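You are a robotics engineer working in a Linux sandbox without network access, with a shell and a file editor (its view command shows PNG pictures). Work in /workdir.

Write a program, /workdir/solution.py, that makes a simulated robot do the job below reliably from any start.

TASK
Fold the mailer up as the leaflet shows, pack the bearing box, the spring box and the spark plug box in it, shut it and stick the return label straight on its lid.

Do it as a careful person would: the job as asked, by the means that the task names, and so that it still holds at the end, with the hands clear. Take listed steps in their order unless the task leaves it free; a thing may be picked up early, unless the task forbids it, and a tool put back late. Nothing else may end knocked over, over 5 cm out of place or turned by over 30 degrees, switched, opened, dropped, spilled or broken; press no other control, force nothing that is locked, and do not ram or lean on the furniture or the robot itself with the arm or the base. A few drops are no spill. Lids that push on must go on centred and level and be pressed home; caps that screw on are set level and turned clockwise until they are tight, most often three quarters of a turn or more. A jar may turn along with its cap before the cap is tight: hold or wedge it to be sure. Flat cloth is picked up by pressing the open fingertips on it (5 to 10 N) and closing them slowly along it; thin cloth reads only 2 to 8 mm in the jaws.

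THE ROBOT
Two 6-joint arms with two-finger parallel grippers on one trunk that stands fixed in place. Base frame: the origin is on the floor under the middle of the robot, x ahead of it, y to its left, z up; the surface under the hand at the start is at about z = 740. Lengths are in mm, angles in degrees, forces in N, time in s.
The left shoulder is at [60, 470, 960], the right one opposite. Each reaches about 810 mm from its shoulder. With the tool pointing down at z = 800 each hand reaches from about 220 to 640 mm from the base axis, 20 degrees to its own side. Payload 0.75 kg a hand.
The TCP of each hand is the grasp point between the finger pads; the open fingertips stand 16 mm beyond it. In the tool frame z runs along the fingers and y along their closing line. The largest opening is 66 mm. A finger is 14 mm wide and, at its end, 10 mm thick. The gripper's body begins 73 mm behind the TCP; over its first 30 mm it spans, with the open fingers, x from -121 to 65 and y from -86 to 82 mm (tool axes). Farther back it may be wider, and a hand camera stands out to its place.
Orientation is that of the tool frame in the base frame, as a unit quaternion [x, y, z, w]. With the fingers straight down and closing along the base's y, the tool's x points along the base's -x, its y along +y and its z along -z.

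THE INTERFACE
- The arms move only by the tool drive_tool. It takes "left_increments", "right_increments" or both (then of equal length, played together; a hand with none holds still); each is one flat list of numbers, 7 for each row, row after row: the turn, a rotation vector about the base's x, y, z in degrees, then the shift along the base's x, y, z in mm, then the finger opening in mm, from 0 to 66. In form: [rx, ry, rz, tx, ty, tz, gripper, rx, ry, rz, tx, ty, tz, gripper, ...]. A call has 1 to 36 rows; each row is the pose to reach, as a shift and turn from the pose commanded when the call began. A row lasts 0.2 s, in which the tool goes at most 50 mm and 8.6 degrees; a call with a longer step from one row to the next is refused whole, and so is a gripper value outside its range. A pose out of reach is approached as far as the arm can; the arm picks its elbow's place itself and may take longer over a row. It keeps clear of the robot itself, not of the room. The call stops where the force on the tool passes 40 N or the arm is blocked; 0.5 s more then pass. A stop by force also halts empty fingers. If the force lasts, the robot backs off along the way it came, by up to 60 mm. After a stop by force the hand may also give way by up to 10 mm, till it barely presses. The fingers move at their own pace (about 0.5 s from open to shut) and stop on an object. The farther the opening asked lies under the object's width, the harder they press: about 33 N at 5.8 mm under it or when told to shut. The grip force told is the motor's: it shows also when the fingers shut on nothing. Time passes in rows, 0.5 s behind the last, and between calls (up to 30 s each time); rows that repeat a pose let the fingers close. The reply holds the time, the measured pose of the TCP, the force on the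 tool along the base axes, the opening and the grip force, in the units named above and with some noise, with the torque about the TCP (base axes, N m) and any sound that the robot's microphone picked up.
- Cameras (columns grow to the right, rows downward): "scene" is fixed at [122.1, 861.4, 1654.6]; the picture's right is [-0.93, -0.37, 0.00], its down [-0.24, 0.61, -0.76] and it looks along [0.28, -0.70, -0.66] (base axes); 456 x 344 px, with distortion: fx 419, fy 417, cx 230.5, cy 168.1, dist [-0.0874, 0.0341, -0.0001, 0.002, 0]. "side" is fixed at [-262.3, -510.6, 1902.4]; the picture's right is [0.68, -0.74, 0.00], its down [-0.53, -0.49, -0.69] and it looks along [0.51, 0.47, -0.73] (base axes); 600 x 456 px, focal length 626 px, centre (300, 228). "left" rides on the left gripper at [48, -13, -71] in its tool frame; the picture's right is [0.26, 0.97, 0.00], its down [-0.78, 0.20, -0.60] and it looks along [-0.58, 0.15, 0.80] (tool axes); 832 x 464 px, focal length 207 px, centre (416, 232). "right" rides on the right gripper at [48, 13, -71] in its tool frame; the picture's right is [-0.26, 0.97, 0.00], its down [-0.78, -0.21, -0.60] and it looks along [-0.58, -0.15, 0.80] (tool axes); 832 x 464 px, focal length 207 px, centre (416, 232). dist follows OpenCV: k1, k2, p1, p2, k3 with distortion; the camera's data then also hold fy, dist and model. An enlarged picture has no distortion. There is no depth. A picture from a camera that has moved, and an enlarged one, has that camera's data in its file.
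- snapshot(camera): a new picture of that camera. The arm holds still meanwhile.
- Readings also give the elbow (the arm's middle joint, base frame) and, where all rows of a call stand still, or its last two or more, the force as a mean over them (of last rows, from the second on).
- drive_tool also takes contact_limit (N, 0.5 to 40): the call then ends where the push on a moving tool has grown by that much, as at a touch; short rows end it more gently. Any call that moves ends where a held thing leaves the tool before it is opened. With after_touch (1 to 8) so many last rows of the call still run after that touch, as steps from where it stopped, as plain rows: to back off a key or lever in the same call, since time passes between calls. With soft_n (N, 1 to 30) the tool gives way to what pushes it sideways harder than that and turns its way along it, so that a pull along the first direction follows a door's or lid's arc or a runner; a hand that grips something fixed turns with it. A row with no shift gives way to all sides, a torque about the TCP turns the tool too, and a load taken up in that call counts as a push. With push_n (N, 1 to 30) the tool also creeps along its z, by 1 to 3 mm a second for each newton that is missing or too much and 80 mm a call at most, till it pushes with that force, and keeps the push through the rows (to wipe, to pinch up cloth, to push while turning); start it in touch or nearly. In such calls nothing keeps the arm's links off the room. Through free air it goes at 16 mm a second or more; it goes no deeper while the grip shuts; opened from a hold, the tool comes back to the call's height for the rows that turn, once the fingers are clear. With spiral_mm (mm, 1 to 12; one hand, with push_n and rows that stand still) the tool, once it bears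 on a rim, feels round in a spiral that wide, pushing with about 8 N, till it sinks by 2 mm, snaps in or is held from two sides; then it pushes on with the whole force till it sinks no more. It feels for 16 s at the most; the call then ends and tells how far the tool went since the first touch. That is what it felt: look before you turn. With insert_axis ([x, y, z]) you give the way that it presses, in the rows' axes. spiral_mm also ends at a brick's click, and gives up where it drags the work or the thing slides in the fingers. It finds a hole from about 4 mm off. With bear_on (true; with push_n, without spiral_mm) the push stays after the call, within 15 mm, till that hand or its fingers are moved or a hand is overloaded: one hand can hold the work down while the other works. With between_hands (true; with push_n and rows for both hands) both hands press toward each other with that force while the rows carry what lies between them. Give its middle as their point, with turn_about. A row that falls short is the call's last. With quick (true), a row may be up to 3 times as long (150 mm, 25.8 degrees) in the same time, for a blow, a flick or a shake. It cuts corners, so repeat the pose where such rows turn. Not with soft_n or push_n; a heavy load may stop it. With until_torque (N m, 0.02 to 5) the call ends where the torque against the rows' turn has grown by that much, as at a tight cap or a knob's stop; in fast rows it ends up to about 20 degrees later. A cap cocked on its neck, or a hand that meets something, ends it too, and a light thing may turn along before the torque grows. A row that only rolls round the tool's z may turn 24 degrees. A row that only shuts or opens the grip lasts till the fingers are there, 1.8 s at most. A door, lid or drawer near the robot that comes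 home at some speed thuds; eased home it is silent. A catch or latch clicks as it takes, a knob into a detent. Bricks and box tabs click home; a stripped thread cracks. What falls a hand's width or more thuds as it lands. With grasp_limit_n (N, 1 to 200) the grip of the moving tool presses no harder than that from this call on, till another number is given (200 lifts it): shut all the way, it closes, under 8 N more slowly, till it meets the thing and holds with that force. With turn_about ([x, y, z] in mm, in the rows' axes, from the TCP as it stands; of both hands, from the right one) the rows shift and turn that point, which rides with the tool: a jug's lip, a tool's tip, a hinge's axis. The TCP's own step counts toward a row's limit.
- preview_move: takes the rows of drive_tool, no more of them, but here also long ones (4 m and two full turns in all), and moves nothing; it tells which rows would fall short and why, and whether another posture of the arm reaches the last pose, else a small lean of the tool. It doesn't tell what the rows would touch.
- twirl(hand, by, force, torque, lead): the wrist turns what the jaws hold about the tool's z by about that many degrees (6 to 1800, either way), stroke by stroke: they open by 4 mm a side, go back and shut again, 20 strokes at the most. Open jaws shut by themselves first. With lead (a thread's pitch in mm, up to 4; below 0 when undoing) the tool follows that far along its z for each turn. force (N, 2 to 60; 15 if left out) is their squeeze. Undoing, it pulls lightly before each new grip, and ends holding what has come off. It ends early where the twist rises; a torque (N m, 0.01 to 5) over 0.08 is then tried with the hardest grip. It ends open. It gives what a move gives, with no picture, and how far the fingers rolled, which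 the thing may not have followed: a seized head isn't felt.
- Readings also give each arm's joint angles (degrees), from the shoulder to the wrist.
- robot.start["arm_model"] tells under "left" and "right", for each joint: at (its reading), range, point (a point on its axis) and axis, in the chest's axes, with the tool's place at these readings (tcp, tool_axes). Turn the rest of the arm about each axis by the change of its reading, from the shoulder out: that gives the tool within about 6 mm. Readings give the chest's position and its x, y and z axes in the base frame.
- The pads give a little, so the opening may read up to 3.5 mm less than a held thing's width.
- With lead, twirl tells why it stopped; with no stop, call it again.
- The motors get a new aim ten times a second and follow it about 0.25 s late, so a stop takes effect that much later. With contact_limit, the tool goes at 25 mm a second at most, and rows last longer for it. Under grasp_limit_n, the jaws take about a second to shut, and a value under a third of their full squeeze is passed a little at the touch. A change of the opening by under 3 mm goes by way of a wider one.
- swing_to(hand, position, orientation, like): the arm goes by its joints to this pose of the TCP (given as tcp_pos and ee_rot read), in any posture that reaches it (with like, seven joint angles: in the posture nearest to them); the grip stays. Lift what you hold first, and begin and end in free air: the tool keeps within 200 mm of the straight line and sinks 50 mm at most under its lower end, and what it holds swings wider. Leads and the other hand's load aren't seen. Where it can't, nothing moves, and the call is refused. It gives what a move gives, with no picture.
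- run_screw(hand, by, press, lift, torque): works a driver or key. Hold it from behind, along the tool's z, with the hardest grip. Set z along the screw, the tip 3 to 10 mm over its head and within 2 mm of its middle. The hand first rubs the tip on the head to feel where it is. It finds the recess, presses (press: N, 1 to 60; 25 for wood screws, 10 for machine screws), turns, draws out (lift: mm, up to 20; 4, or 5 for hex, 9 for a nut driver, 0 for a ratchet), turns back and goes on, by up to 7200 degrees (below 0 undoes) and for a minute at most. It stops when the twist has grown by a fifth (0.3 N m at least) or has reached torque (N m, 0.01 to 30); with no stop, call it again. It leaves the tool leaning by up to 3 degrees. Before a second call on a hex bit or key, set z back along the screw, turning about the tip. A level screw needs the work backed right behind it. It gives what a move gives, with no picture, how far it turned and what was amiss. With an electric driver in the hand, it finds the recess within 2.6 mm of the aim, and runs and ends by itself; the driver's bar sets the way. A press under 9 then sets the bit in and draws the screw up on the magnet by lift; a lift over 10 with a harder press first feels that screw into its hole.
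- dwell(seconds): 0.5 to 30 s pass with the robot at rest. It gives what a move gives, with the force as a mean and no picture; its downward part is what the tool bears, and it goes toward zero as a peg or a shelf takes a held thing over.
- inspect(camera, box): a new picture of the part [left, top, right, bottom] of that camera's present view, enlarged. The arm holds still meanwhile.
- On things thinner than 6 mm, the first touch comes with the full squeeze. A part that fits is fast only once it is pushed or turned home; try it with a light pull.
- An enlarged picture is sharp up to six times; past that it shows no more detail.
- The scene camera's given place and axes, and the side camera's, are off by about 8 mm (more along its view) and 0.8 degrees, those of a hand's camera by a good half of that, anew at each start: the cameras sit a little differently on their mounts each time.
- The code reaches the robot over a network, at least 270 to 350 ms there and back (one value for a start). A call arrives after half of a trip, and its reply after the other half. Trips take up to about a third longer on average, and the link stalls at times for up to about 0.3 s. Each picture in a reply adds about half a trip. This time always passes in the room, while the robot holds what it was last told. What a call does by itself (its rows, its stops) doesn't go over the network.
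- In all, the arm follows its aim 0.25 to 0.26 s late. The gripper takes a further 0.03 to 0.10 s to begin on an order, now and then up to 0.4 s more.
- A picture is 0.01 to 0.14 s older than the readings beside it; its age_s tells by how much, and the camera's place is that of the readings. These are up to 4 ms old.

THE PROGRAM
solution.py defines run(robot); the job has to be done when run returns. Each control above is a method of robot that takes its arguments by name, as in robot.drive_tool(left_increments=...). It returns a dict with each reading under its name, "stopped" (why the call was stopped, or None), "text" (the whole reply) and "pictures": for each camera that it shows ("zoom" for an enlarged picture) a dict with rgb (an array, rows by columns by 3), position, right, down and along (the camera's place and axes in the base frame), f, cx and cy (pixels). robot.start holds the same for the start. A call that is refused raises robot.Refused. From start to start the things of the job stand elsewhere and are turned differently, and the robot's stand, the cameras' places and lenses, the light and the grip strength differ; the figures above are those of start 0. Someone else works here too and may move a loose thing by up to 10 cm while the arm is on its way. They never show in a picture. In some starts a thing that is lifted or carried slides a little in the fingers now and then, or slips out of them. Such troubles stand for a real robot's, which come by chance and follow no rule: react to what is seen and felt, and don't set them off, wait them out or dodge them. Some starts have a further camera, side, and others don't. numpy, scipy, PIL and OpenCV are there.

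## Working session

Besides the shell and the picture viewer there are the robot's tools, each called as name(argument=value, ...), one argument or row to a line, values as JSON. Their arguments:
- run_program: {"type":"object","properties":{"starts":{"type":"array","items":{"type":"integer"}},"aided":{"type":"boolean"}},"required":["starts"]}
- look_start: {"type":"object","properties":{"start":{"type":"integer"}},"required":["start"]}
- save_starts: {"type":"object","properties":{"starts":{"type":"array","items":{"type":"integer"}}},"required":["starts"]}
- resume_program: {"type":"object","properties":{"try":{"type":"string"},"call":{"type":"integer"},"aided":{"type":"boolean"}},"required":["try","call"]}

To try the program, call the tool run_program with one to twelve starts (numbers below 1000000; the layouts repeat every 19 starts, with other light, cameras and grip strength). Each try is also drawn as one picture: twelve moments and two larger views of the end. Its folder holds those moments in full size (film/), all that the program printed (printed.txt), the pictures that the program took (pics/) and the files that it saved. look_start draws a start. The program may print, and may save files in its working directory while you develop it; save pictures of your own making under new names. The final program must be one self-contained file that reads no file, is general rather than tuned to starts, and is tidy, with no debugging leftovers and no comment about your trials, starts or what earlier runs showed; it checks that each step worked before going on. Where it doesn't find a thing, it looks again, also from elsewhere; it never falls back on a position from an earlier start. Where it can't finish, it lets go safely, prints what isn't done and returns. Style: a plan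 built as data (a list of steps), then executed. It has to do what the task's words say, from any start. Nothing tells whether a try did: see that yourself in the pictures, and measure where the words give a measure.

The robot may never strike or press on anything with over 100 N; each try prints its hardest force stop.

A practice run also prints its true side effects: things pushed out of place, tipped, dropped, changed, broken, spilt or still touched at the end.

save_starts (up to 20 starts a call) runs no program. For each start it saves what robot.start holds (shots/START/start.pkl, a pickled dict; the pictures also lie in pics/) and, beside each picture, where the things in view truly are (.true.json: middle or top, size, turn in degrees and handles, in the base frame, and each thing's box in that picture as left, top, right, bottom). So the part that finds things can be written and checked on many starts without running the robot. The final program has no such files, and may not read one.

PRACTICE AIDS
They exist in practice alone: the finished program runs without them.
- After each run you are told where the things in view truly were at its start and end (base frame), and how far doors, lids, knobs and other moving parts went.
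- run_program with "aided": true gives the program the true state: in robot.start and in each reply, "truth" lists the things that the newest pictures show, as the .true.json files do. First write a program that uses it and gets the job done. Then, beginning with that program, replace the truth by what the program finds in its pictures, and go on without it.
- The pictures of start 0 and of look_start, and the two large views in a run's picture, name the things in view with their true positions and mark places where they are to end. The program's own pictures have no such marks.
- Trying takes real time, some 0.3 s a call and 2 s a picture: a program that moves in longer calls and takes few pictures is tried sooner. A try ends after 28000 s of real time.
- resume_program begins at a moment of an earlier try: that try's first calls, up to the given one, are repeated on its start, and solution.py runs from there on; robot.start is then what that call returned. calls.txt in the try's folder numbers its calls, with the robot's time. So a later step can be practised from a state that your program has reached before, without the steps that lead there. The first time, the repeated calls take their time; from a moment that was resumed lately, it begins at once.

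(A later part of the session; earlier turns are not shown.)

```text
truly, at the end (base frame, mm): mailer middle [372.0, 17.0, 741.0], turned -94.0 degrees; bearing box middle [380.0, 65.0, 752.0], turned -94.0 degrees; mailer inside top [376.0, 17.0, 743.0], turned -94.0 degrees; spring box middle [374.0, -29.0, 752.0], turned 176.0 degrees; spark plug box middle [378.0, 13.0, 755.0], turned -4.0 degrees; return label middle [370.0, -2.0, 804.0], turned -95.0 degrees; label feeder middle [481.0, -371.0, 777.0], turned -73.0 degrees; mailer left wall top middle [378.0, 117.0, 805.0], turned to 89.7 degrees (shut 90.0, open 0.0); mailer left back ear middle [410.0, 115.0, 772.0], turned to 89.5 degrees (shut 90.0, open 0.0); mailer left outer wall middle [378.0, 120.0, 773.0], turned to 89.6 degrees (shut 90.0, open 0.0); mailer left lid wing middle [381.0, 107.0, 779.0], turned to 93.9 degrees (shut 90.0, open 0.0); mailer left inner wall middle [378.0, 113.0, 774.0], turned to 89.7 degrees (shut 90.0, open 0.0); mailer right wall top middle [365.0, -83.0, 804.0], turned to 91.5 degrees (shut 90.0, open 0.0); mailer left front ear middle [347.0, 119.0, 772.0], turned to 89.5 degrees (shut 90.0, open 0.0); mailer right back ear middle [398.0, -85.0, 772.0], turned to 89.5 degrees (shut 90.0, open 0.0); mailer right outer wall middle [365.0, -86.0, 773.0], turned to 89.6 degrees (shut 90.0, open 0.0)
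truly, parts that move: mailer lid turns from 90 (shut) to 0 (open) degrees: -0 at the start, -4.3 to 94 on the way, 94 at the end; mailer back wall turns from 90 (shut) to 0 (open) degrees: -0 at the start, -0.1 to 144.2 on the way, 88.4 at the end; mailer left lid wing turns from 90 (shut) to 0 (open) degrees: 0 at the start, 0 to 157.1 on the way, 93.9 at the end; mailer left back ear turns from 90 (shut) to 0 (open) degrees: 0 at the start, -18.2 to 151.9 on the way, 89.5 at the end; mailer tuck flap turns from 90 (shut) to 0 (open) degrees: -0 at the start, -0.2 to 115.5 on the way, 85.3 at the end; mailer right inner wall turns from 90 (shut) to 0 (open) degrees: 0 at the start, 0 to 99.9 on the way, 87.8 at the end; mailer right wall top turns from 90 (shut) to 0 (open) degrees: 0 at the start, -0.3 to 97.5 on the way, 91.5 at the end; mailer right outer wall turns from 90 (shut) to 0 (open) degrees: -0 at the start, -0.1 to 90.6 on the way, 89.6 at the end
The mailer is folded, packed, shut and labelled.

start 63: the program ran to its end; ended at 1874 s after 613 calls; force stops 0; side effects: none; picture: runs/074_start63/film.png
truly, at the start (base frame, mm): mailer middle [350.0, 54.0, 741.0], turned -74.0 degrees; bearing box middle [527.0, 412.0, 749.0], turned 84.0 degrees; mailer inside top [354.0, 55.0, 743.0], turned -74.0 degrees; spring box middle [377.0, 371.0, 749.0], turned 9.0 degrees; spark plug box middle [436.0, 281.0, 751.0], turned -114.0 degrees; return label middle [469.0, -239.0, 815.0], turned -91.0 degrees; mailer right outer wall middle [389.0, -76.0, 741.0], turned to -0.0 degrees (shut 90.0, open 0.0); mailer right front ear middle [303.0, -91.0, 741.0], turned to -0.0 degrees (shut 90.0, open 0.0); mailer front wall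 middle [266.0, 29.0, 741.0], turned to 0.0 degrees (shut 90.0, open 0.0); mailer right wall top middle [398.0, -109.0, 741.0], turned to 0.0 degrees (shut 90.0, open 0.0); mailer right back ear middle [469.0, -42.0, 741.0], turned to 0.0 degrees (shut 90.0, open 0.0); mailer back wall middle [435.0, 79.0, 741.0], turned to -0.0 degrees (shut 90.0, open 0.0); mailer right inner wall middle [408.0, -142.0, 741.0], turned to 0.0 degrees (shut 90.0, open 0.0); mailer right lid wing middle [551.0, -7.0, 741.0], turned to 0.0 degrees (shut 90.0, open 0.0); mailer left outer wall middle [312.0, 183.0, 741.0], turned to -0.0 degrees (shut 90.0, open 0.0); mailer lid middle [518.0, 103.0, 741.0], turned to -0.0 degrees (shut 90.0, open 0.0)
truly, at the end (base frame, mm): mailer middle [373.0, 73.0, 741.0], turned -92.0 degrees; bearing box middle [379.0, 120.0, 752.0], turned 177.0 degrees; mailer inside top [377.0, 73.0, 743.0], turned -92.0 degrees; spring box middle [375.0, 27.0, 752.0], turned 177.0 degrees; spark plug box middle [379.0, 68.0, 754.0], turned 178.0 degrees; return label middle [372.0, 50.0, 804.0], turned -91.0 degrees; mailer left wall top middle [377.0, 173.0, 804.0], turned to 91.0 degrees (shut 90.0, open 0.0); label feeder middle [512.0, -240.0, 777.0], turned -91.0 degrees; mailer left back ear middle [408.0, 172.0, 772.0], turned to 89.5 degrees (shut 90.0, open 0.0); mailer left outer wall middle [377.0, 177.0, 773.0], turned to 89.6 degrees (shut 90.0, open 0.0); mailer left lid wing middle [378.0, 164.0, 779.0], turned to 93.0 degrees (shut 90.0, open 0.0); mailer left inner wall middle [377.0, 170.0, 773.0], turned to 88.4 degrees (shut 90.0, open 0.0); mailer left front ear middle [345.0, 174.0, 772.0], turned to 89.5 degrees (shut 90.0, open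 0.0); mailer lid middle [374.0, 73.0, 802.0], turned to 92.1 degrees (shut 90.0, open 0.0); mailer back wall middle [429.0, 71.0, 773.0], turned to 90.3 degrees (shut 90.0, open 0.0); mailer tuck flap middle [319.0, 75.0, 772.0], turned to 87.4 degrees (shut 90.0, open 0.0)
truly, parts that move: mailer right outer wall turns from 90 (shut) to 0 (open) degrees: -0 at the start, -0 to 90.5 on the way, 89.6 at the end; mailer right front ear turns from 90 (shut) to 0 (open) degrees: -0 at the start, -25.1 to 151.6 on the way, 89.5 at the end; mailer front wall turns from 90 (shut) to 0 (open) degrees: 0 at the start, 0 to 147 on the way, 89.8 at the end; mailer right wall top turns from 90 (shut) to 0 (open) degrees: 0 at the start, -0.3 to 99.3 on the way, 89.6 at the end; mailer right back ear turns from 90 (shut) to 0 (open) degrees: 0 at the start, -27.8 to 154.1 on the way, 89.5 at the end; mailer back wall turns from 90 (shut) to 0 (open) degrees: -0 at the start, -0 to 147.8 on the way, 90.3 at the end; mailer right inner wall turns from 90 (shut) to 0 (open) degrees: 0 at the start, 0 to 99.9 on the way, 89.7 at the end; mailer right lid wing turns from 90 (shut) to 0 (open) degrees: 0 at the start, 0 to 165.5 on the way, 98.8 at the end
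1706 s, stick the label on: right hand out of reach, approached as far as the arm can: row 21 (row 21: the arm can't take that pose from this posture; short by 4.0 mm and 1.0 degrees)
The mailer is folded, packed, shut and labelled.

start 64: the program ran to its end; ended at 1899 s after 617 calls; force stops 0; side effects: none; picture: runs/074_start64/film.png
truly, at the start (base frame, mm): mailer middle [341.0, -58.0, 741.0], turned -72.0 degrees; bearing box middle [378.0, 350.0, 749.0], turned 80.0 degrees; mailer inside top [345.0, -56.0, 743.0], turned -72.0 degrees; spring box middle [603.0, 205.0, 749.0], turned -155.0 degrees; spark plug box middle [318.0, 221.0, 751.0], turned 16.0 degrees; return label middle [500.0, -309.0, 815.0], turned -90.0 degrees; mailer left inner wall middle [276.0, 136.0, 741.0], turned to 0.0 degrees (shut 90.0, open 0.0); mailer left back ear middle [384.0, 88.0, 741.0], turned to 0.0 degrees (shut 90.0, open 0.0); mailer left wall top middle [287.0, 103.0, 741.0], turned to 0.0 degrees (shut 90.0, open 0.0); mailer left lid wing middle [470.0, 107.0, 741.0], turned to 0.0 degrees (shut 90.0, open 0.0); mailer left outer wall middle [298.0, 70.0, 741.0], turned to -0.0 degrees (shut 90.0, open 0.0); mailer front wall middle [258.0, -85.0, 741.0], turned to 0.0 degrees (shut 90.0, open 0.0); mailer right outer wall middle [384.0, -186.0, 741.0], turned to -0.0 degrees (shut 90.0, open 0.0); mailer back wall middle [425.0, -30.0, 741.0], turned to -0.0 degrees (shut 90.0, open 0.0); mailer right front ear middle [298.0, -204.0, 741.0], turned to -0.0 degrees (shut 90.0, open 0.0); mailer right wall top middle [395.0, -219.0, 741.0], turned to 0.0 degrees (shut 90.0, open 0.0)
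truly, at the end (base frame, mm): mailer middle [368.0, 27.0, 741.0], turned -91.0 degrees; bearing box middle [372.0, 69.0, 752.0], turned 178.0 degrees; mailer inside top [372.0, 27.0, 743.0], turned -91.0 degrees; spring box middle [370.0, -18.0, 752.0], turned -2.0 degrees; spark plug box middle [372.0, 18.0, 754.0], turned -1.0 degrees; return label middle [368.0, 6.0, 804.0], turned -92.0 degrees; label feeder middle [543.0, -309.0, 777.0], turned -90.0 degrees; mailer left wall top middle [369.0, 128.0, 805.0], turned to 90.2 degrees (shut 90.0, open 0.0); mailer left back ear middle [400.0, 127.0, 771.0], turned to 89.5 degrees (shut 90.0, open 0.0); mailer left outer wall middle [370.0, 131.0, 773.0], turned to 89.6 degrees (shut 90.0, open 0.0); mailer left lid wing middle [371.0, 119.0, 779.0], turned to 92.0 degrees (shut 90.0, open 0.0); mailer left inner wall middle [369.0, 124.0, 774.0], turned to 89.2 degrees (shut 90.0, open 0.0); mailer right wall top middle [366.0, -73.0, 804.0], turned to 91.1 degrees (shut 90.0, open 0.0); mailer left front ear middle [338.0, 128.0, 772.0], turned to 89.5 degrees (shut 90.0, open 0.0); mailer right back ear middle [397.0, -73.0, 771.0], turned to 89.5 degrees (shut 90.0, open 0.0); mailer right outer wall middle [366.0, -76.0, 773.0], turned to 89.6 degrees (shut 90.0, open 0.0)
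truly, parts that move: mailer left inner wall turns from 90 (shut) to 0 (open) degrees: 0 at the start, 0 to 100.4 on the way, 89.2 at the end; mailer left back ear turns from 90 (shut) to 0 (open) degrees: 0 at the start, -31.9 to 150.6 on the way, 89.5 at the end; mailer left wall top turns from 90 (shut) to 0 (open) degrees: 0 at the start, -0.1 to 99.8 on the way, 90.2 at the end; mailer left lid wing turns from 90 (shut) to 0 (open) degrees: 0 at the start, 0 to 154 on the way, 92 at the end; mailer left outer wall turns from 90 (shut) to 0 (open) degrees: -0 at the start, -0 to 90.4 on the way, 89.6 at the end; mailer front wall turns from 90 (shut) to 0 (open) degrees: 0 at the start, 0 to 147.3 on the way, 89.4 at the end; mailer right outer wall turns from 90 (shut) to 0 (open) degrees: -0 at the start, -0.1 to 90.5 on the way, 89.6 at the end; mailer back wall turns from 90 (shut) to 0 (open) degrees: -0 at the start, -0 to 149.1 on the way, 90.8 at the end
The mailer is folded, packed, shut and labelled.

start 65: the program ran to its end; ended at 1769 s after 562 calls; force stops 0; side effects: none; picture: runs/074_start65/film.png
truly, at the start (base frame, mm): mailer middle [330.0, 39.0, 741.0], turned -86.0 degrees; bearing box middle [405.0, 373.0, 749.0], turned -7.0 degrees; mailer inside top [334.0, 39.0, 743.0], turned -86.0 degrees; spring box middle [446.0, 529.0, 749.0], turned 154.0 degrees; spark plug box middle [295.0, 346.0, 751.0], turned 39.0 degrees; return label middle [451.0, -312.0, 815.0], turned -82.0 degrees; mailer front wall middle [243.0, 32.0, 741.0], turned to -0.0 degrees (shut 90.0, open 0.0); mailer right front ear middle [253.0, -92.0, 741.0], turned to -0.0 degrees (shut 90.0, open 0.0); mailer right outer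 wall middle [341.0, -96.0, 741.0], turned to -0.0 degrees (shut 90.0, open 0.0); mailer right wall top middle [343.0, -131.0, 741.0], turned to 0.0 degrees (shut 90.0, open 0.0); mailer back wall middle [418.0, 46.0, 741.0], turned to -0.0 degrees (shut 90.0, open 0.0); mailer right back ear middle [426.0, -79.0, 741.0], turned to 0.0 degrees (shut 90.0, open 0.0); mailer right inner wall middle [346.0, -165.0, 741.0], turned to 0.0 degrees (shut 90.0, open 0.0); mailer left inner wall middle [315.0, 242.0, 741.0], turned to 0.0 degrees (shut 90.0, open 0.0); mailer left front ear middle [234.0, 157.0, 741.0], turned to -0.0 degrees (shut 90.0, open 0.0); mailer left outer wall middle [320.0, 173.0, 741.0], turned to -0.0 degrees (shut 90.0, open 0.0)
truly, at the end (base frame, mm): mailer middle [362.0, 32.0, 741.0], turned -90.0 degrees; bearing box middle [366.0, 78.0, 752.0], turned 180.0 degrees; mailer inside top [366.0, 32.0, 743.0], turned -90.0 degrees; spring box middle [367.0, -13.0, 752.0], turned -180.0 degrees; spark plug box middle [368.0, 29.0, 754.0], turned 0.0 degrees; return label middle [361.0, 11.0, 804.0], turned -89.0 degrees; label feeder middle [493.0, -307.0, 777.0], turned -82.0 degrees; mailer left wall top middle [362.0, 132.0, 804.0], turned to 90.9 degrees (shut 90.0, open 0.0); mailer left back ear middle [392.0, 133.0, 771.0], turned to 89.5 degrees (shut 90.0, open 0.0); mailer left outer wall middle [362.0, 136.0, 773.0], turned to 89.6 degrees (shut 90.0, open 0.0); mailer left lid wing middle [363.0, 124.0, 779.0], turned to 91.1 degrees (shut 90.0, open 0.0); mailer left inner wall middle [362.0, 129.0, 773.0], turned to 88.4 degrees (shut 90.0, open 0.0); mailer left front ear middle [330.0, 132.0, 772.0], turned to 89.5 degrees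 (shut 90.0, open 0.0); mailer right wall top middle [363.0, -68.0, 805.0], turned to 90.1 degrees (shut 90.0, open 0.0); mailer right outer wall middle [363.0, -71.0, 773.0], turned to 89.6 degrees (shut 90.0, open 0.0); mailer right inner wall middle [363.0, -64.0, 774.0], turned to 89.2 degrees (shut 90.0, open 0.0)
truly, parts that move: mailer front wall turns from 90 (shut) to 0 (open) degrees: -0 at the start, -0 to 145.3 on the way, 89.1 at the end; mailer right front ear turns from 90 (shut) to 0 (open) degrees: -0 at the start, -20.1 to 152.1 on the way, 89.5 at the end; mailer right outer wall turns from 90 (shut) to 0 (open) degrees: -0 at the start, -0 to 90.4 on the way, 89.6 at the end; mailer right wall top turns from 90 (shut) to 0 (open) degrees: 0 at the start, -0.2 to 99.5 on the way, 90.1 at the end; mailer back wall turns from 90 (shut) to 0 (open) degrees: -0 at the start, -0 to 146.9 on the way, 91.2 at the end; mailer right back ear turns from 90 (shut) to 0 (open) degrees: 0 at the start, -25.4 to 148.5 on the way, 89.5 at the end; mailer right inner wall turns from 90 (shut) to 0 (open) degrees: 0 at the start, 0 to 100.2 on the way, 89.2 at the end; mailer left inner wall turns from 90 (shut) to 0 (open) degrees: 0 at the start, 0 to 100 on the way, 88.4 at the end
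The mailer is folded, packed, shut and labelled.

start 66: the program ran to its end; ended at 1889 s after 592 calls; force stops 0; side effects: none; picture: runs/074_start66/film.png
truly, at the start (base frame, mm): mailer middle [279.0, 47.0, 741.0], turned -91.0 degrees; bearing box middle [337.0, 500.0, 749.0], turned 116.0 degrees; mailer inside top [283.0, 47.0, 743.0], turned -91.0 degrees; spring box middle [511.0, 237.0, 749.0], turned -91.0 degrees; spark plug box middle [479.0, 423.0, 751.0], turned 7.0 degrees; return label middle [451.0, -361.0, 815.0], turned -86.0 degrees; mailer right outer wall middle [277.0, -88.0, 741.0], turned to -0.0 degrees (shut 90.0, open 0.0); mailer left inner wall middle [283.0, 251.0, 741.0], turned to 0.0 degrees (shut 90.0, open 0.0); mailer back wall middle [367.0, 46.0, 741.0], turned to -0.0 degrees (shut 90.0, open 0.0); mailer left wall top middle [282.0, 217.0, 741.0], turned to 0.0 degrees (shut 90.0, open 0.0); mailer right back ear middle [364.0, -79.0, 741.0], turned to 0.0 degrees (shut 90.0, open 0.0); mailer right wall top middle [277.0, -123.0, 741.0], turned to 0.0 degrees (shut 90.0, open 0.0); mailer front wall middle [192.0, 48.0, 741.0], turned to -0.0 degrees (shut 90.0, open 0.0); mailer right front ear middle [191.0, -77.0, 741.0], turned to -0.0 degrees (shut 90.0, open 0.0); mailer left outer wall middle [281.0, 182.0, 741.0], turned to -0.0 degrees (shut 90.0, open 0.0); mailer left back ear middle [368.0, 171.0, 741.0], turned to 0.0 degrees (shut 90.0, open 0.0)
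truly, at the end (base frame, mm): mailer middle [366.0, 16.0, 741.0], turned -92.0 degrees; bearing box middle [373.0, 64.0, 752.0], turned -93.0 degrees; mailer inside top [370.0, 16.0, 743.0], turned -92.0 degrees; spring box middle [368.0, -28.0, 752.0], turned 177.0 degrees; spark plug box middle [372.0, 13.0, 754.0], turned 176.0 degrees; return label middle [362.0, -6.0, 804.0], turned -90.0 degrees; label feeder middle [494.0, -358.0, 777.0], turned -86.0 degrees; mailer left wall top middle [370.0, 116.0, 805.0], turned to 88.8 degrees (shut 90.0, open 0.0); mailer left back ear middle [401.0, 115.0, 771.0], turned to 89.5 degrees (shut 90.0, open 0.0); mailer left outer wall middle [371.0, 119.0, 773.0], turned to 89.6 degrees (shut 90.0, open 0.0); mailer left lid wing middle [371.0, 107.0, 779.0], turned to 91.3 degrees (shut 90.0, open 0.0); mailer right wall top middle [362.0, -84.0, 804.0], turned to 90.4 degrees (shut 90.0, open 0.0); mailer left inner wall middle [370.0, 112.0, 774.0], turned to 90.5 degrees (shut 90.0, open 0.0); mailer left front ear middle [339.0, 117.0, 772.0], turned to 89.5 degrees (shut 90.0, open 0.0); mailer right back ear middle [393.0, -85.0, 771.0], turned to 89.5 degrees (shut 90.0, open 0.0); mailer right outer wall middle [362.0, -88.0, 773.0], turned to 89.6 degrees (shut 90.0, open 0.0)
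truly, parts that move: mailer right outer wall turns from 90 (shut) to 0 (open) degrees: -0 at the start, -0.1 to 90.4 on the way, 89.6 at the end; mailer left inner wall turns from 90 (shut) to 0 (open) degrees: 0 at the start, 0 to 100.5 on the way, 90.5 at the end; mailer back wall turns from 90 (shut) to 0 (open) degrees: -0 at the start, -0 to 148.7 on the way, 91.1 at the end; mailer left wall top turns from 90 (shut) to 0 (open) degrees: 0 at the start, -0.1 to 99.7 on the way, 88.8 at the end; mailer right back ear turns from 90 (shut) to 0 (open) degrees: 0 at the start, -30.2 to 150.5 on the way, 89.5 at the end; mailer right wall top turns from 90 (shut) to 0 (open) degrees: 0 at the start, -0.2 to 99.8 on the way, 90.4 at the end; mailer front wall turns from 90 (shut) to 0 (open) degrees: -0 at the start, -0 to 146.4 on the way, 89.1 at the end; mailer right front ear turns from 90 (shut) to 0 (open) degrees: -0 at the start, -23.3 to 152.3 on the way, 89.5 at the end
1719 s, stick the label on: stopped in row 4 (right hand): the held thing left the tool; the commanded pose is now the measured one
The mailer is folded, packed, shut and labelled.

start 67: the program ran to its end; ended at 1847 s after 608 calls; force stops 2, the hardest at 40 N; side effects: none; picture: runs/074_start67/film.png
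truly, at the start (base frame, mm): mailer middle [357.0, -96.0, 741.0], turned -59.0 degrees; bearing box middle [501.0, 156.0, 749.0], turned 104.0 degrees; mailer inside top [360.0, -94.0, 743.0], turned -59.0 degrees; spring box middle [437.0, 379.0, 749.0], turned 136.0 degrees; spark plug box middle [444.0, 259.0, 751.0], turned 20.0 degrees; return label middle [602.0, -296.0, 815.0], turned -93.0 degrees; mailer front wall middle [282.0, -142.0, 741.0], turned to 0.0 degrees (shut 90.0, open 0.0); mailer back wall middle [432.0, -51.0, 741.0], turned to -0.0 degrees (shut 90.0, open 0.0); mailer left outer wall middle [287.0, 19.0, 741.0], turned to -0.0 degrees (shut 90.0, open 0.0); mailer left front ear middle [218.0, -34.0, 741.0], turned to -0.0 degrees (shut 90.0, open 0.0); mailer right outer wall middle [427.0, -212.0, 741.0], turned to -0.0 degrees (shut 90.0, open 0.0); mailer right front ear middle [347.0, -248.0, 741.0], turned to -0.0 degrees (shut 90.0, open 0.0); mailer left back ear middle [366.0, 56.0, 741.0], turned to 0.0 degrees (shut 90.0, open 0.0); mailer left wall top middle [269.0, 49.0, 741.0], turned to 0.0 degrees (shut 90.0, open 0.0); mailer right back ear middle [496.0, -158.0, 741.0], turned to 0.0 degrees (shut 90.0, open 0.0); mailer right wall top middle [445.0, -241.0, 741.0], turned to 0.0 degrees (shut 90.0, open 0.0)
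truly, at the end (base frame, mm): mailer middle [365.0, 24.0, 741.0], turned -91.0 degrees; bearing box middle [366.0, 66.0, 752.0], turned 89.0 degrees; mailer inside top [369.0, 24.0, 743.0], turned -91.0 degrees; spring box middle [369.0, -22.0, 752.0], turned 179.0 degrees; spark plug box middle [369.0, 16.0, 754.0], turned 180.0 degrees; return label middle [365.0, 1.0, 803.0], turned -90.0 degrees; mailer left wall top middle [368.0, 124.0, 804.0], turned to 92.5 degrees (shut 90.0, open 0.0); mailer left back ear middle [402.0, 123.0, 774.0], turned to 89.5 degrees (shut 90.0, open 0.0); label feeder middle [645.0, -299.0, 777.0], turned -93.0 degrees; mailer left outer wall middle [368.0, 127.0, 773.0], turned to 89.6 degrees (shut 90.0, open 0.0); mailer left lid wing middle [376.0, 115.0, 779.0], turned to 91.8 degrees (shut 90.0, open 0.0); mailer left inner wall middle [368.0, 120.0, 773.0], turned to 86.8 degrees (shut 90.0, open 0.0); mailer left front ear middle [337.0, 125.0, 771.0], turned to 89.5 degrees (shut 90.0, open 0.0); mailer right wall top middle [363.0, -76.0, 804.0], turned to 92.0 degrees (shut 90.0, open 0.0); mailer right back ear middle [397.0, -77.0, 774.0], turned to 89.5 degrees (shut 90.0, open 0.0); mailer right outer wall middle [363.0, -80.0, 773.0], turned to 89.6 degrees (shut 90.0, open 0.0)
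truly, parts that move: mailer front wall turns from 90 (shut) to 0 (open) degrees: 0 at the start, 0 to 145.7 on the way, 90.7 at the end; mailer back wall turns from 90 (shut) to 0 (open) degrees: -0 at the start, -0 to 149.7 on the way, 84.6 at the end; mailer left outer wall turns from 90 (shut) to 0 (open) degrees: -0 at the start, -0 to 90.4 on the way, 89.6 at the end; mailer left front ear turns from 90 (shut) to 0 (open) degrees: -0 at the start, -21.4 to 152.2 on the way, 89.5 at the end; mailer right outer wall turns from 90 (shut) to 0 (open) degrees: -0 at the start, -0 to 90.5 on the way, 89.6 at the end; mailer right front ear turns from 90 (shut) to 0 (open) degrees: -0 at the start, -21.4 to 152.4 on the way, 89.5 at the end; mailer left back ear turns from 90 (shut) to 0 (open) degrees: 0 at the start, -34.4 to 152.3 on the way, 89.5 at the end; mailer left wall top turns from 90 (shut) to 0 (open) degrees: 0 at the start, -0.1 to 99.5 on the way, 92.5 at the end
176 s, lay the blank square: stopped in row 16 (right hand): the force on the tool passed its limit at 40 N (the readings are from after the stop); the commanded pose is now the measured one
201 s, lay the blank square: stopped in row 21 (right hand): the force on the tool passed its limit at 40 N (the readings are from after the stop); the commanded pose is now the measured one
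The mailer is folded, packed, shut and labelled.

start 68: the program ran to its end; ended at 1944 s after 624 calls; force stops 0; side effects: none; picture: runs/074_start68/film.png
truly, at the start (base frame, mm): mailer middle [246.0, -76.0, 741.0], turned -119.0 degrees; bearing box middle [331.0, 279.0, 749.0], turned 108.0 degrees; mailer inside top [249.0, -78.0, 743.0], turned -119.0 degrees; spring box middle [352.0, 372.0, 749.0], turned -70.0 degrees; spark plug box middle [444.0, 228.0, 751.0], turned 161.0 degrees; return label middle [454.0, -435.0, 815.0], turned -50.0 degrees; mailer left inner wall middle [346.0, 102.0, 741.0], turned to 0.0 degrees (shut 90.0, open 0.0); mailer left wall top middle [329.0, 73.0, 741.0], turned to 0.0 degrees (shut 90.0, open 0.0); mailer left outer wall middle [312.0, 42.0, 741.0], turned to -0.0 degrees (shut 90.0, open 0.0); mailer left front ear middle [231.0, 76.0, 741.0], turned to -0.0 degrees (shut 90.0, open 0.0); mailer back wall middle [323.0, -119.0, 741.0], turned to -0.0 degrees (shut 90.0, open 0.0); mailer lid middle [398.0, -161.0, 741.0], turned to -0.0 degrees (shut 90.0, open 0.0); mailer left back ear middle [383.0, -9.0, 741.0], turned to 0.0 degrees (shut 90.0, open 0.0); mailer left lid wing middle [455.0, -61.0, 741.0], turned to 0.0 degrees (shut 90.0, open 0.0); mailer right back ear middle [260.0, -227.0, 741.0], turned to 0.0 degrees (shut 90.0, open 0.0); mailer right lid wing middle [342.0, -262.0, 741.0], turned to 0.0 degrees (shut 90.0, open 0.0)
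truly, at the end (base frame, mm): mailer middle [373.0, 23.0, 741.0], turned -89.0 degrees; bearing box middle [377.0, 69.0, 752.0], turned 91.0 degrees; mailer inside top [377.0, 23.0, 743.0], turned -89.0 degrees; spring box middle [380.0, -21.0, 752.0], turned 1.0 degrees; spark plug box middle [375.0, 17.0, 754.0], turned -179.0 degrees; return label middle [375.0, 2.0, 804.0], turned -90.0 degrees; label feeder middle [487.0, -407.0, 777.0], turned -50.0 degrees; mailer left wall top middle [371.0, 124.0, 804.0], turned to 91.1 degrees (shut 90.0, open 0.0); mailer left back ear middle [403.0, 124.0, 772.0], turned to 89.5 degrees (shut 90.0, open 0.0); mailer left outer wall middle [371.0, 127.0, 773.0], turned to 89.6 degrees (shut 90.0, open 0.0); mailer left lid wing middle [374.0, 114.0, 779.0], turned to 94.1 degrees (shut 90.0, open 0.0); mailer left inner wall middle [371.0, 120.0, 773.0], turned to 88.2 degrees (shut 90.0, open 0.0); mailer right wall top middle [376.0, -77.0, 805.0], turned to 90.3 degrees (shut 90.0, open 0.0); mailer left front ear middle [338.0, 123.0, 773.0], turned to 89.5 degrees (shut 90.0, open 0.0); mailer right back ear middle [407.0, -76.0, 772.0], turned to 89.5 degrees (shut 90.0, open 0.0); mailer right outer wall middle [376.0, -80.0, 773.0], turned to 89.6 degrees (shut 90.0, open 0.0)
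truly, parts that move: mailer left inner wall turns from 90 (shut) to 0 (open) degrees: 0 at the start, 0 to 100.7 on the way, 88.2 at the end; mailer left wall top turns from 90 (shut) to 0 (open) degrees: 0 at the start, -0.2 to 95.5 on the way, 91.1 at the end; mailer left outer wall turns from 90 (shut) to 0 (open) degrees: -0 at the start, -0 to 90.7 on the way, 89.6 at the end; mailer left front ear turns from 90 (shut) to 0 (open) degrees: -0 at the start, -21.8 to 152.3 on the way, 89.5 at the end; mailer back wall turns from 90 (shut) to 0 (open) degrees: -0 at the start, -0 to 144.4 on the way, 90.1 at the end; mailer lid turns from 90 (shut) to 0 (open) degrees: -0 at the start, -3.8 to 92.3 on the way, 92.3 at the end; mailer left back ear turns from 90 (shut) to 0 (open) degrees: 0 at the start, -18.7 to 155.9 on the way, 89.5 at the end; mailer left lid wing turns from 90 (shut) to 0 (open) degrees: 0 at the start, 0 to 157.4 on the way, 94.1 at the end
The mailer is folded, packed, shut and labelled.
```

```bash
cd /workdir; cp solution.py old/solution_074.py; cp -r s old/s_074
python3 - <<'E'
import cv2,glob,numpy as np
im=cv2.imread('/workdir/runs/074_start57/film.png'); print(im.shape)
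print(sorted(glob.glob('/workdir/runs/074_start57/film/*'))); print(sorted(glob.glob('/workdir/runs/074_start57/pics/*.png'))[-4:])
E
```

```text
(1000, 1280, 3)
['/workdir/runs/074_start57/film/00_0s.png', '/workdir/runs/074_start57/film/01_46s.png', '/workdir/runs/074_start57/film/02_112s.png', '/workdir/runs/074_start57/film/03_167s.png', '/workdir/runs/074_start57/film/04_283s.png', '/workdir/runs/074_start57/film/05_393s.png', '/workdir/runs/074_start57/film/06_652s.png', '/workdir/runs/074_start57/film/07_921s.png', '/workdir/runs/074_start57/film/08_1142s.png', '/workdir/runs/074_start57/film/09_1339s.png', '/workdir/runs/074_start57/film/10_1657s.png', '/workdir/runs/074_start57/film/11_1887s.png']
['/workdir/runs/074_start57/pics/660_left.png', '/workdir/runs/074_start57/pics/661_right.png', '/workdir/runs/074_start57/pics/665_left.png', '/workdir/runs/074_start57/pics/674_left.png']
```

View /workdir/runs/074_start67/film.png

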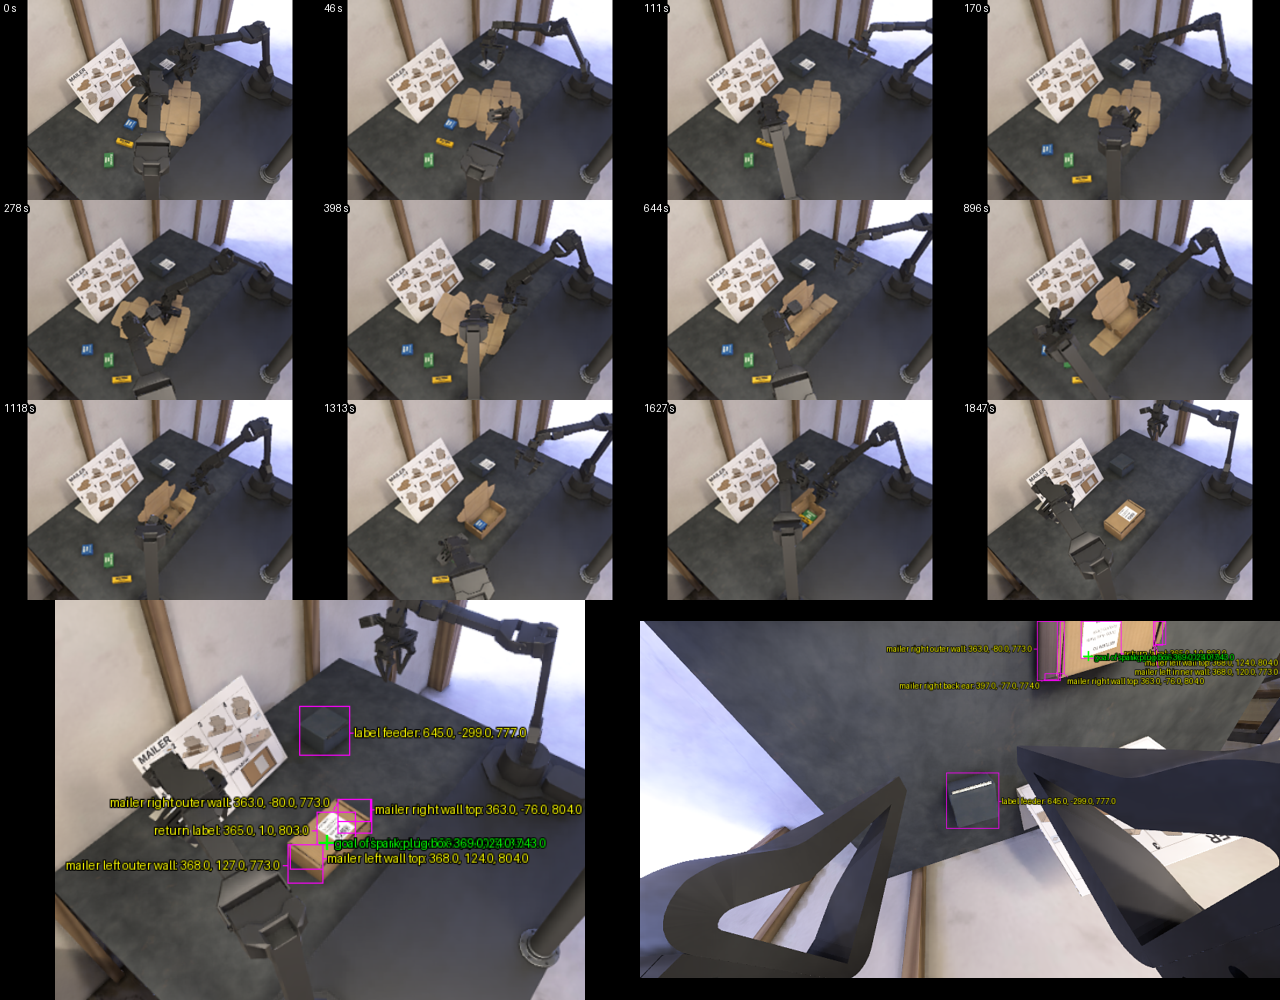

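```bash
cd /workdir; cat > w/ends.py <<'E'
import cv2,glob,sys,numpy as np
ims=[]
for d in sorted(glob.glob(f'/workdir/runs/{sys.argv[1]}_*'),key=lambda d:int(d.split('start')[1])):
    P=sorted(glob.glob(d+'/pics/*.png'),key=lambda f:int(f.split('/')[-1].split('_')[0]))
    top=cv2.imread(P[-1])[130:330,316:516]; R=[p for p in P if 'right' in p][-1]; side=cv2.imread(R)[60:260,316:516]
    im=cv2.resize(np.hstack([top,side]),None,fx=1.3,fy=1.3,interpolation=cv2.INTER_CUBIC); cv2.putText(im,d.split('start')[1],(4,20),0,.7,(0,255,0),2); ims.append(im)
while len(ims)%3: ims.append(ims[0]*0)
cv2.imwrite('/tmp/a.png',np.vstack([np.hstack(ims[i:i+3]) for i in range(0,len(ims),3)]))
E
python3 w/ends.py 074
```

```text
(no output)
```

View /tmp/a.png

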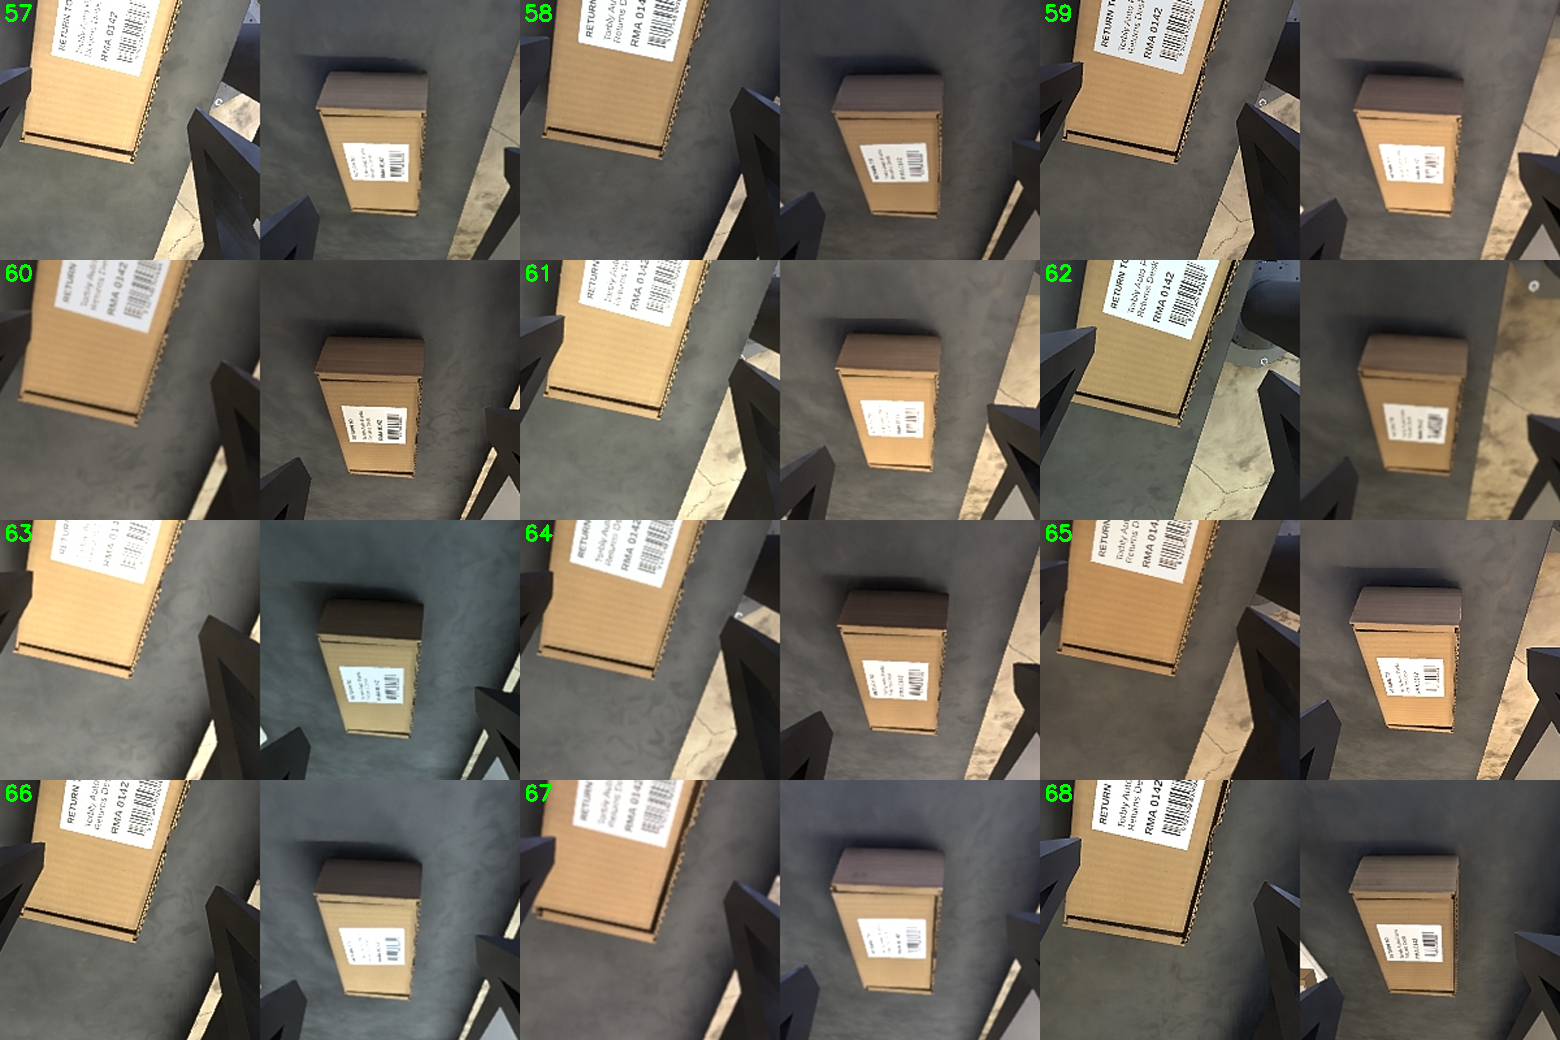

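```bash
cd /workdir; head -c 1500 runs/074_start58/calls.txt; echo; awk '{ if ($0 ~ /./) print }' runs/074_start58/calls.txt | sed -n '140,215p' | cut -c1-110; ls runs/074_start58/pics | head -8; cat runs/074_start58/pics/$(ls runs/074_start58/pics | grep json | sed -n 10p)
```

```text
1 0.9 s swing_to
2 2.0 s swing_to
3 6.1 s drive_tool
4 7.5 s dwell
5 7.8 s snapshot
6 8.5 s snapshot
7 14.7 s drive_tool
8 16.1 s dwell
9 16.5 s snapshot
10 17.1 s snapshot
11 23.1 s drive_tool
12 24.4 s dwell
13 24.7 s snapshot
14 25.3 s snapshot
15 32.0 s drive_tool
16 33.3 s dwell
17 33.6 s snapshot
18 34.3 s snapshot
19 38.4 s drive_tool
20 39.7 s dwell
21 40.1 s snapshot
22 40.7 s snapshot
23 45.9 s drive_tool
24 47.3 s dwell
25 47.6 s snapshot
26 48.2 s snapshot
27 52.4 s drive_tool
28 53.7 s dwell
29 54.1 s snapshot
30 54.7 s snapshot
31 61.3 s drive_tool
32 62.6 s dwell
33 62.9 s snapshot
34 63.5 s snapshot
35 69.5 s drive_tool
36 70.8 s dwell
37 71.2 s snapshot
38 71.9 s snapshot
39 76.4 s drive_tool
40 77.9 s dwell
41 78.3 s snapshot
42 78.8 s snapshot
43 84.1 s swing_to
44 85.2 s swing_to
45 94.6 s drive_tool
46 95.9 s dwell
47 96.3 s snapshot
48 96.9 s snapshot
49 103.3 s drive_tool
50 104.6 s dwell
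51 105.0 s snapshot
52 106.8 s drive_tool
53 108.1 s dwell
54 108.4 s snapshot
55 112.7 s drive_tool
56 114.6 s drive_tool
57 118.8 s drive_tool
58 120.8 s drive_tool
59 123.7 s drive_tool
60 125.0 s dwell
61 125.4 s snapshot
62 130.0 s drive_tool
63 131.1 s swing_to
64 132.4 s dwell
65 132.7 s snapshot
66 133.3 s snapshot
67 140.0 s drive_tool
68 141.3 s dwell
69 141.7 s snapshot
70 143.6 s drive_tool
71 144.9 s dwell
72 145.2 s snapshot
73 149.2 s drive_tool
74 151.1 s drive_tool
75 155.0 s drive_tool
76 157.0 s drive_tool
77 160.1 s drive_tool
78 161.4 s dwell
79 16
140 345.6 s snapshot
141 352.9 s drive_tool
142 354.4 s drive_tool
143 359.5 s drive_tool
144 360.8 s dwell
145 363.9 s drive_tool
146 367.6 s drive_tool
147 368.9 s dwell
148 369.2 s snapshot
149 374.0 s drive_tool
150 375.3 s dwell
151 375.6 s snapshot
152 382.4 s drive_tool
153 387.4 s drive_tool
154 392.3 s drive_tool
155 393.7 s dwell
156 394.0 s snapshot
157 394.6 s snapshot
158 400.5 s drive_tool
159 401.8 s dwell
160 402.1 s snapshot
161 402.7 s snapshot
162 409.6 s drive_tool
163 411.0 s dwell
164 411.3 s snapshot
165 411.9 s snapshot
166 416.7 s drive_tool
167 418.0 s dwell
168 418.3 s snapshot
169 418.9 s snapshot
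170 441.9 s drive_tool
171 444.9 s drive_tool
172 449.4 s drive_tool
173 450.8 s dwell
174 451.1 s snapshot
175 455.9 s drive_tool
176 457.2 s dwell
177 457.6 s snapshot
178 462.0 s drive_tool
179 469.0 s drive_tool
180 470.3 s dwell
181 470.6 s snapshot
182 471.2 s snapshot
183 476.0 s drive_tool
184 477.3 s dwell
185 477.6 s snapshot
186 478.2 s snapshot
187 498.6 s drive_tool
188 501.7 s drive_tool
189 506.2 s drive_tool
190 507.6 s dwell
191 507.9 s snapshot
192 512.6 s drive_tool
193 514.0 s dwell
194 514.4 s snapshot
195 521.0 s drive_tool
196 522.5 s drive_tool
197 530.3 s drive_tool
198 546.2 s dwell
199 550.5 s drive_tool
200 553.6 s drive_tool
201 555.0 s dwell
202 555.4 s snapshot
203 560.1 s drive_tool
204 561.4 s dwell
205 561.8 s snapshot
206 570.9 s drive_tool
207 572.3 s drive_tool
208 578.0 s drive_tool
209 593.8 s dwell
210 597.3 s drive_tool
211 602.2 s drive_tool
212 603.6 s dwell
213 603.9 s snapshot
214 608.8 s drive_tool
215 610.1 s dwell
000_left.json
000_left.png
000_right.json
000_right.png
000_scene.json
000_scene.png
000_side.json
000_side.png
{"position": [250.5, -29.8, 1025.5], "right": [-0.4791, 0.857, -0.1897], "down": [0.5329, 0.4556, 0.713], "along": [0.6976, 0.2405, -0.675], "f": 206.8, "cx": 416.0, "cy": 232.0, "age_s": 0.03}
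```

```bash
cd /workdir; ls runs/074_start58/pics | grep png | sed -n '44,75p' | tr '\n' ' '; cat > w/pp.py <<'E'
# pp.py run cols scale call... : program's own pictures (by call number prefix)
import cv2,glob,sys,numpy as np
run,cols,sc=sys.argv[1],int(sys.argv[2]),float(sys.argv[3]); ims=[]
for n in sys.argv[4:]:
    for f in sorted(glob.glob(f'/workdir/runs/{run}/pics/{int(n):03d}_*.png')):
        im=cv2.resize(cv2.imread(f)[0:400,176:656],None,fx=sc,fy=sc,interpolation=cv2.INTER_CUBIC); cv2.putText(im,f.split('/')[-1][:-4],(4,20),0,.6,(0,255,0),2); ims.append(im)
while len(ims)%cols: ims.append(ims[0]*0)
cv2.imwrite('/tmp/a.png',np.vstack([np.hstack(ims[i:i+cols]) for i in range(0,len(ims),cols)]))
E
grep -c snapshot runs/074_start58/calls.txt; ls runs/074_start58/pics | grep -c png
```

```text
144_left.png 149_left.png 150_right.png 157_right.png 160_right.png 167_right.png 171_right.png 180_right.png 183_right.png 189_left.png 190_right.png 193_left.png 194_right.png 198_left.png 199_right.png 202_left.png 203_right.png 209_left.png 212_left.png 217_left.png 218_right.png 221_left.png 222_right.png 228_left.png 231_left.png 240_left.png 244_left.png 253_left.png 256_left.png 260_left.png 261_right.png 267_left.png 159
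163
```

```bash
cd /workdir; cat > w/pp.py <<'E'
# pp.py run cols scale t0 t1 : program's own pictures between two times
import cv2,glob,sys,numpy as np
run,cols,sc,t0,t1=sys.argv[1],int(sys.argv[2]),*map(float,sys.argv[3:6]); ims=[]
T=[float(l.split()[1]) for l in open(f'/workdir/runs/{run}/calls.txt') if 'snapshot' in l]
P=sorted(glob.glob(f'/workdir/runs/{run}/pics/*.png'),key=lambda f:int(f.split('/')[-1].split('_')[0]))[-len(T):]
for t,f in zip(T,P):
    if t0<=t<=t1:
        im=cv2.resize(cv2.imread(f)[0:400,176:656],None,fx=sc,fy=sc,interpolation=cv2.INTER_CUBIC); cv2.putText(im,f"{t:.0f}s "+f.split('/')[-1][:-4],(4,20),0,.6,(0,255,0),2); ims.append(im)
while len(ims)%cols: ims.append(ims[0]*0)
cv2.imwrite('/tmp/a.png',np.vstack([np.hstack(ims[i:i+cols]) for i in range(0,len(ims),cols)]))
E
python3 w/pp.py 074_start58 4 0.85 368 458
```

```text
(no output)
```

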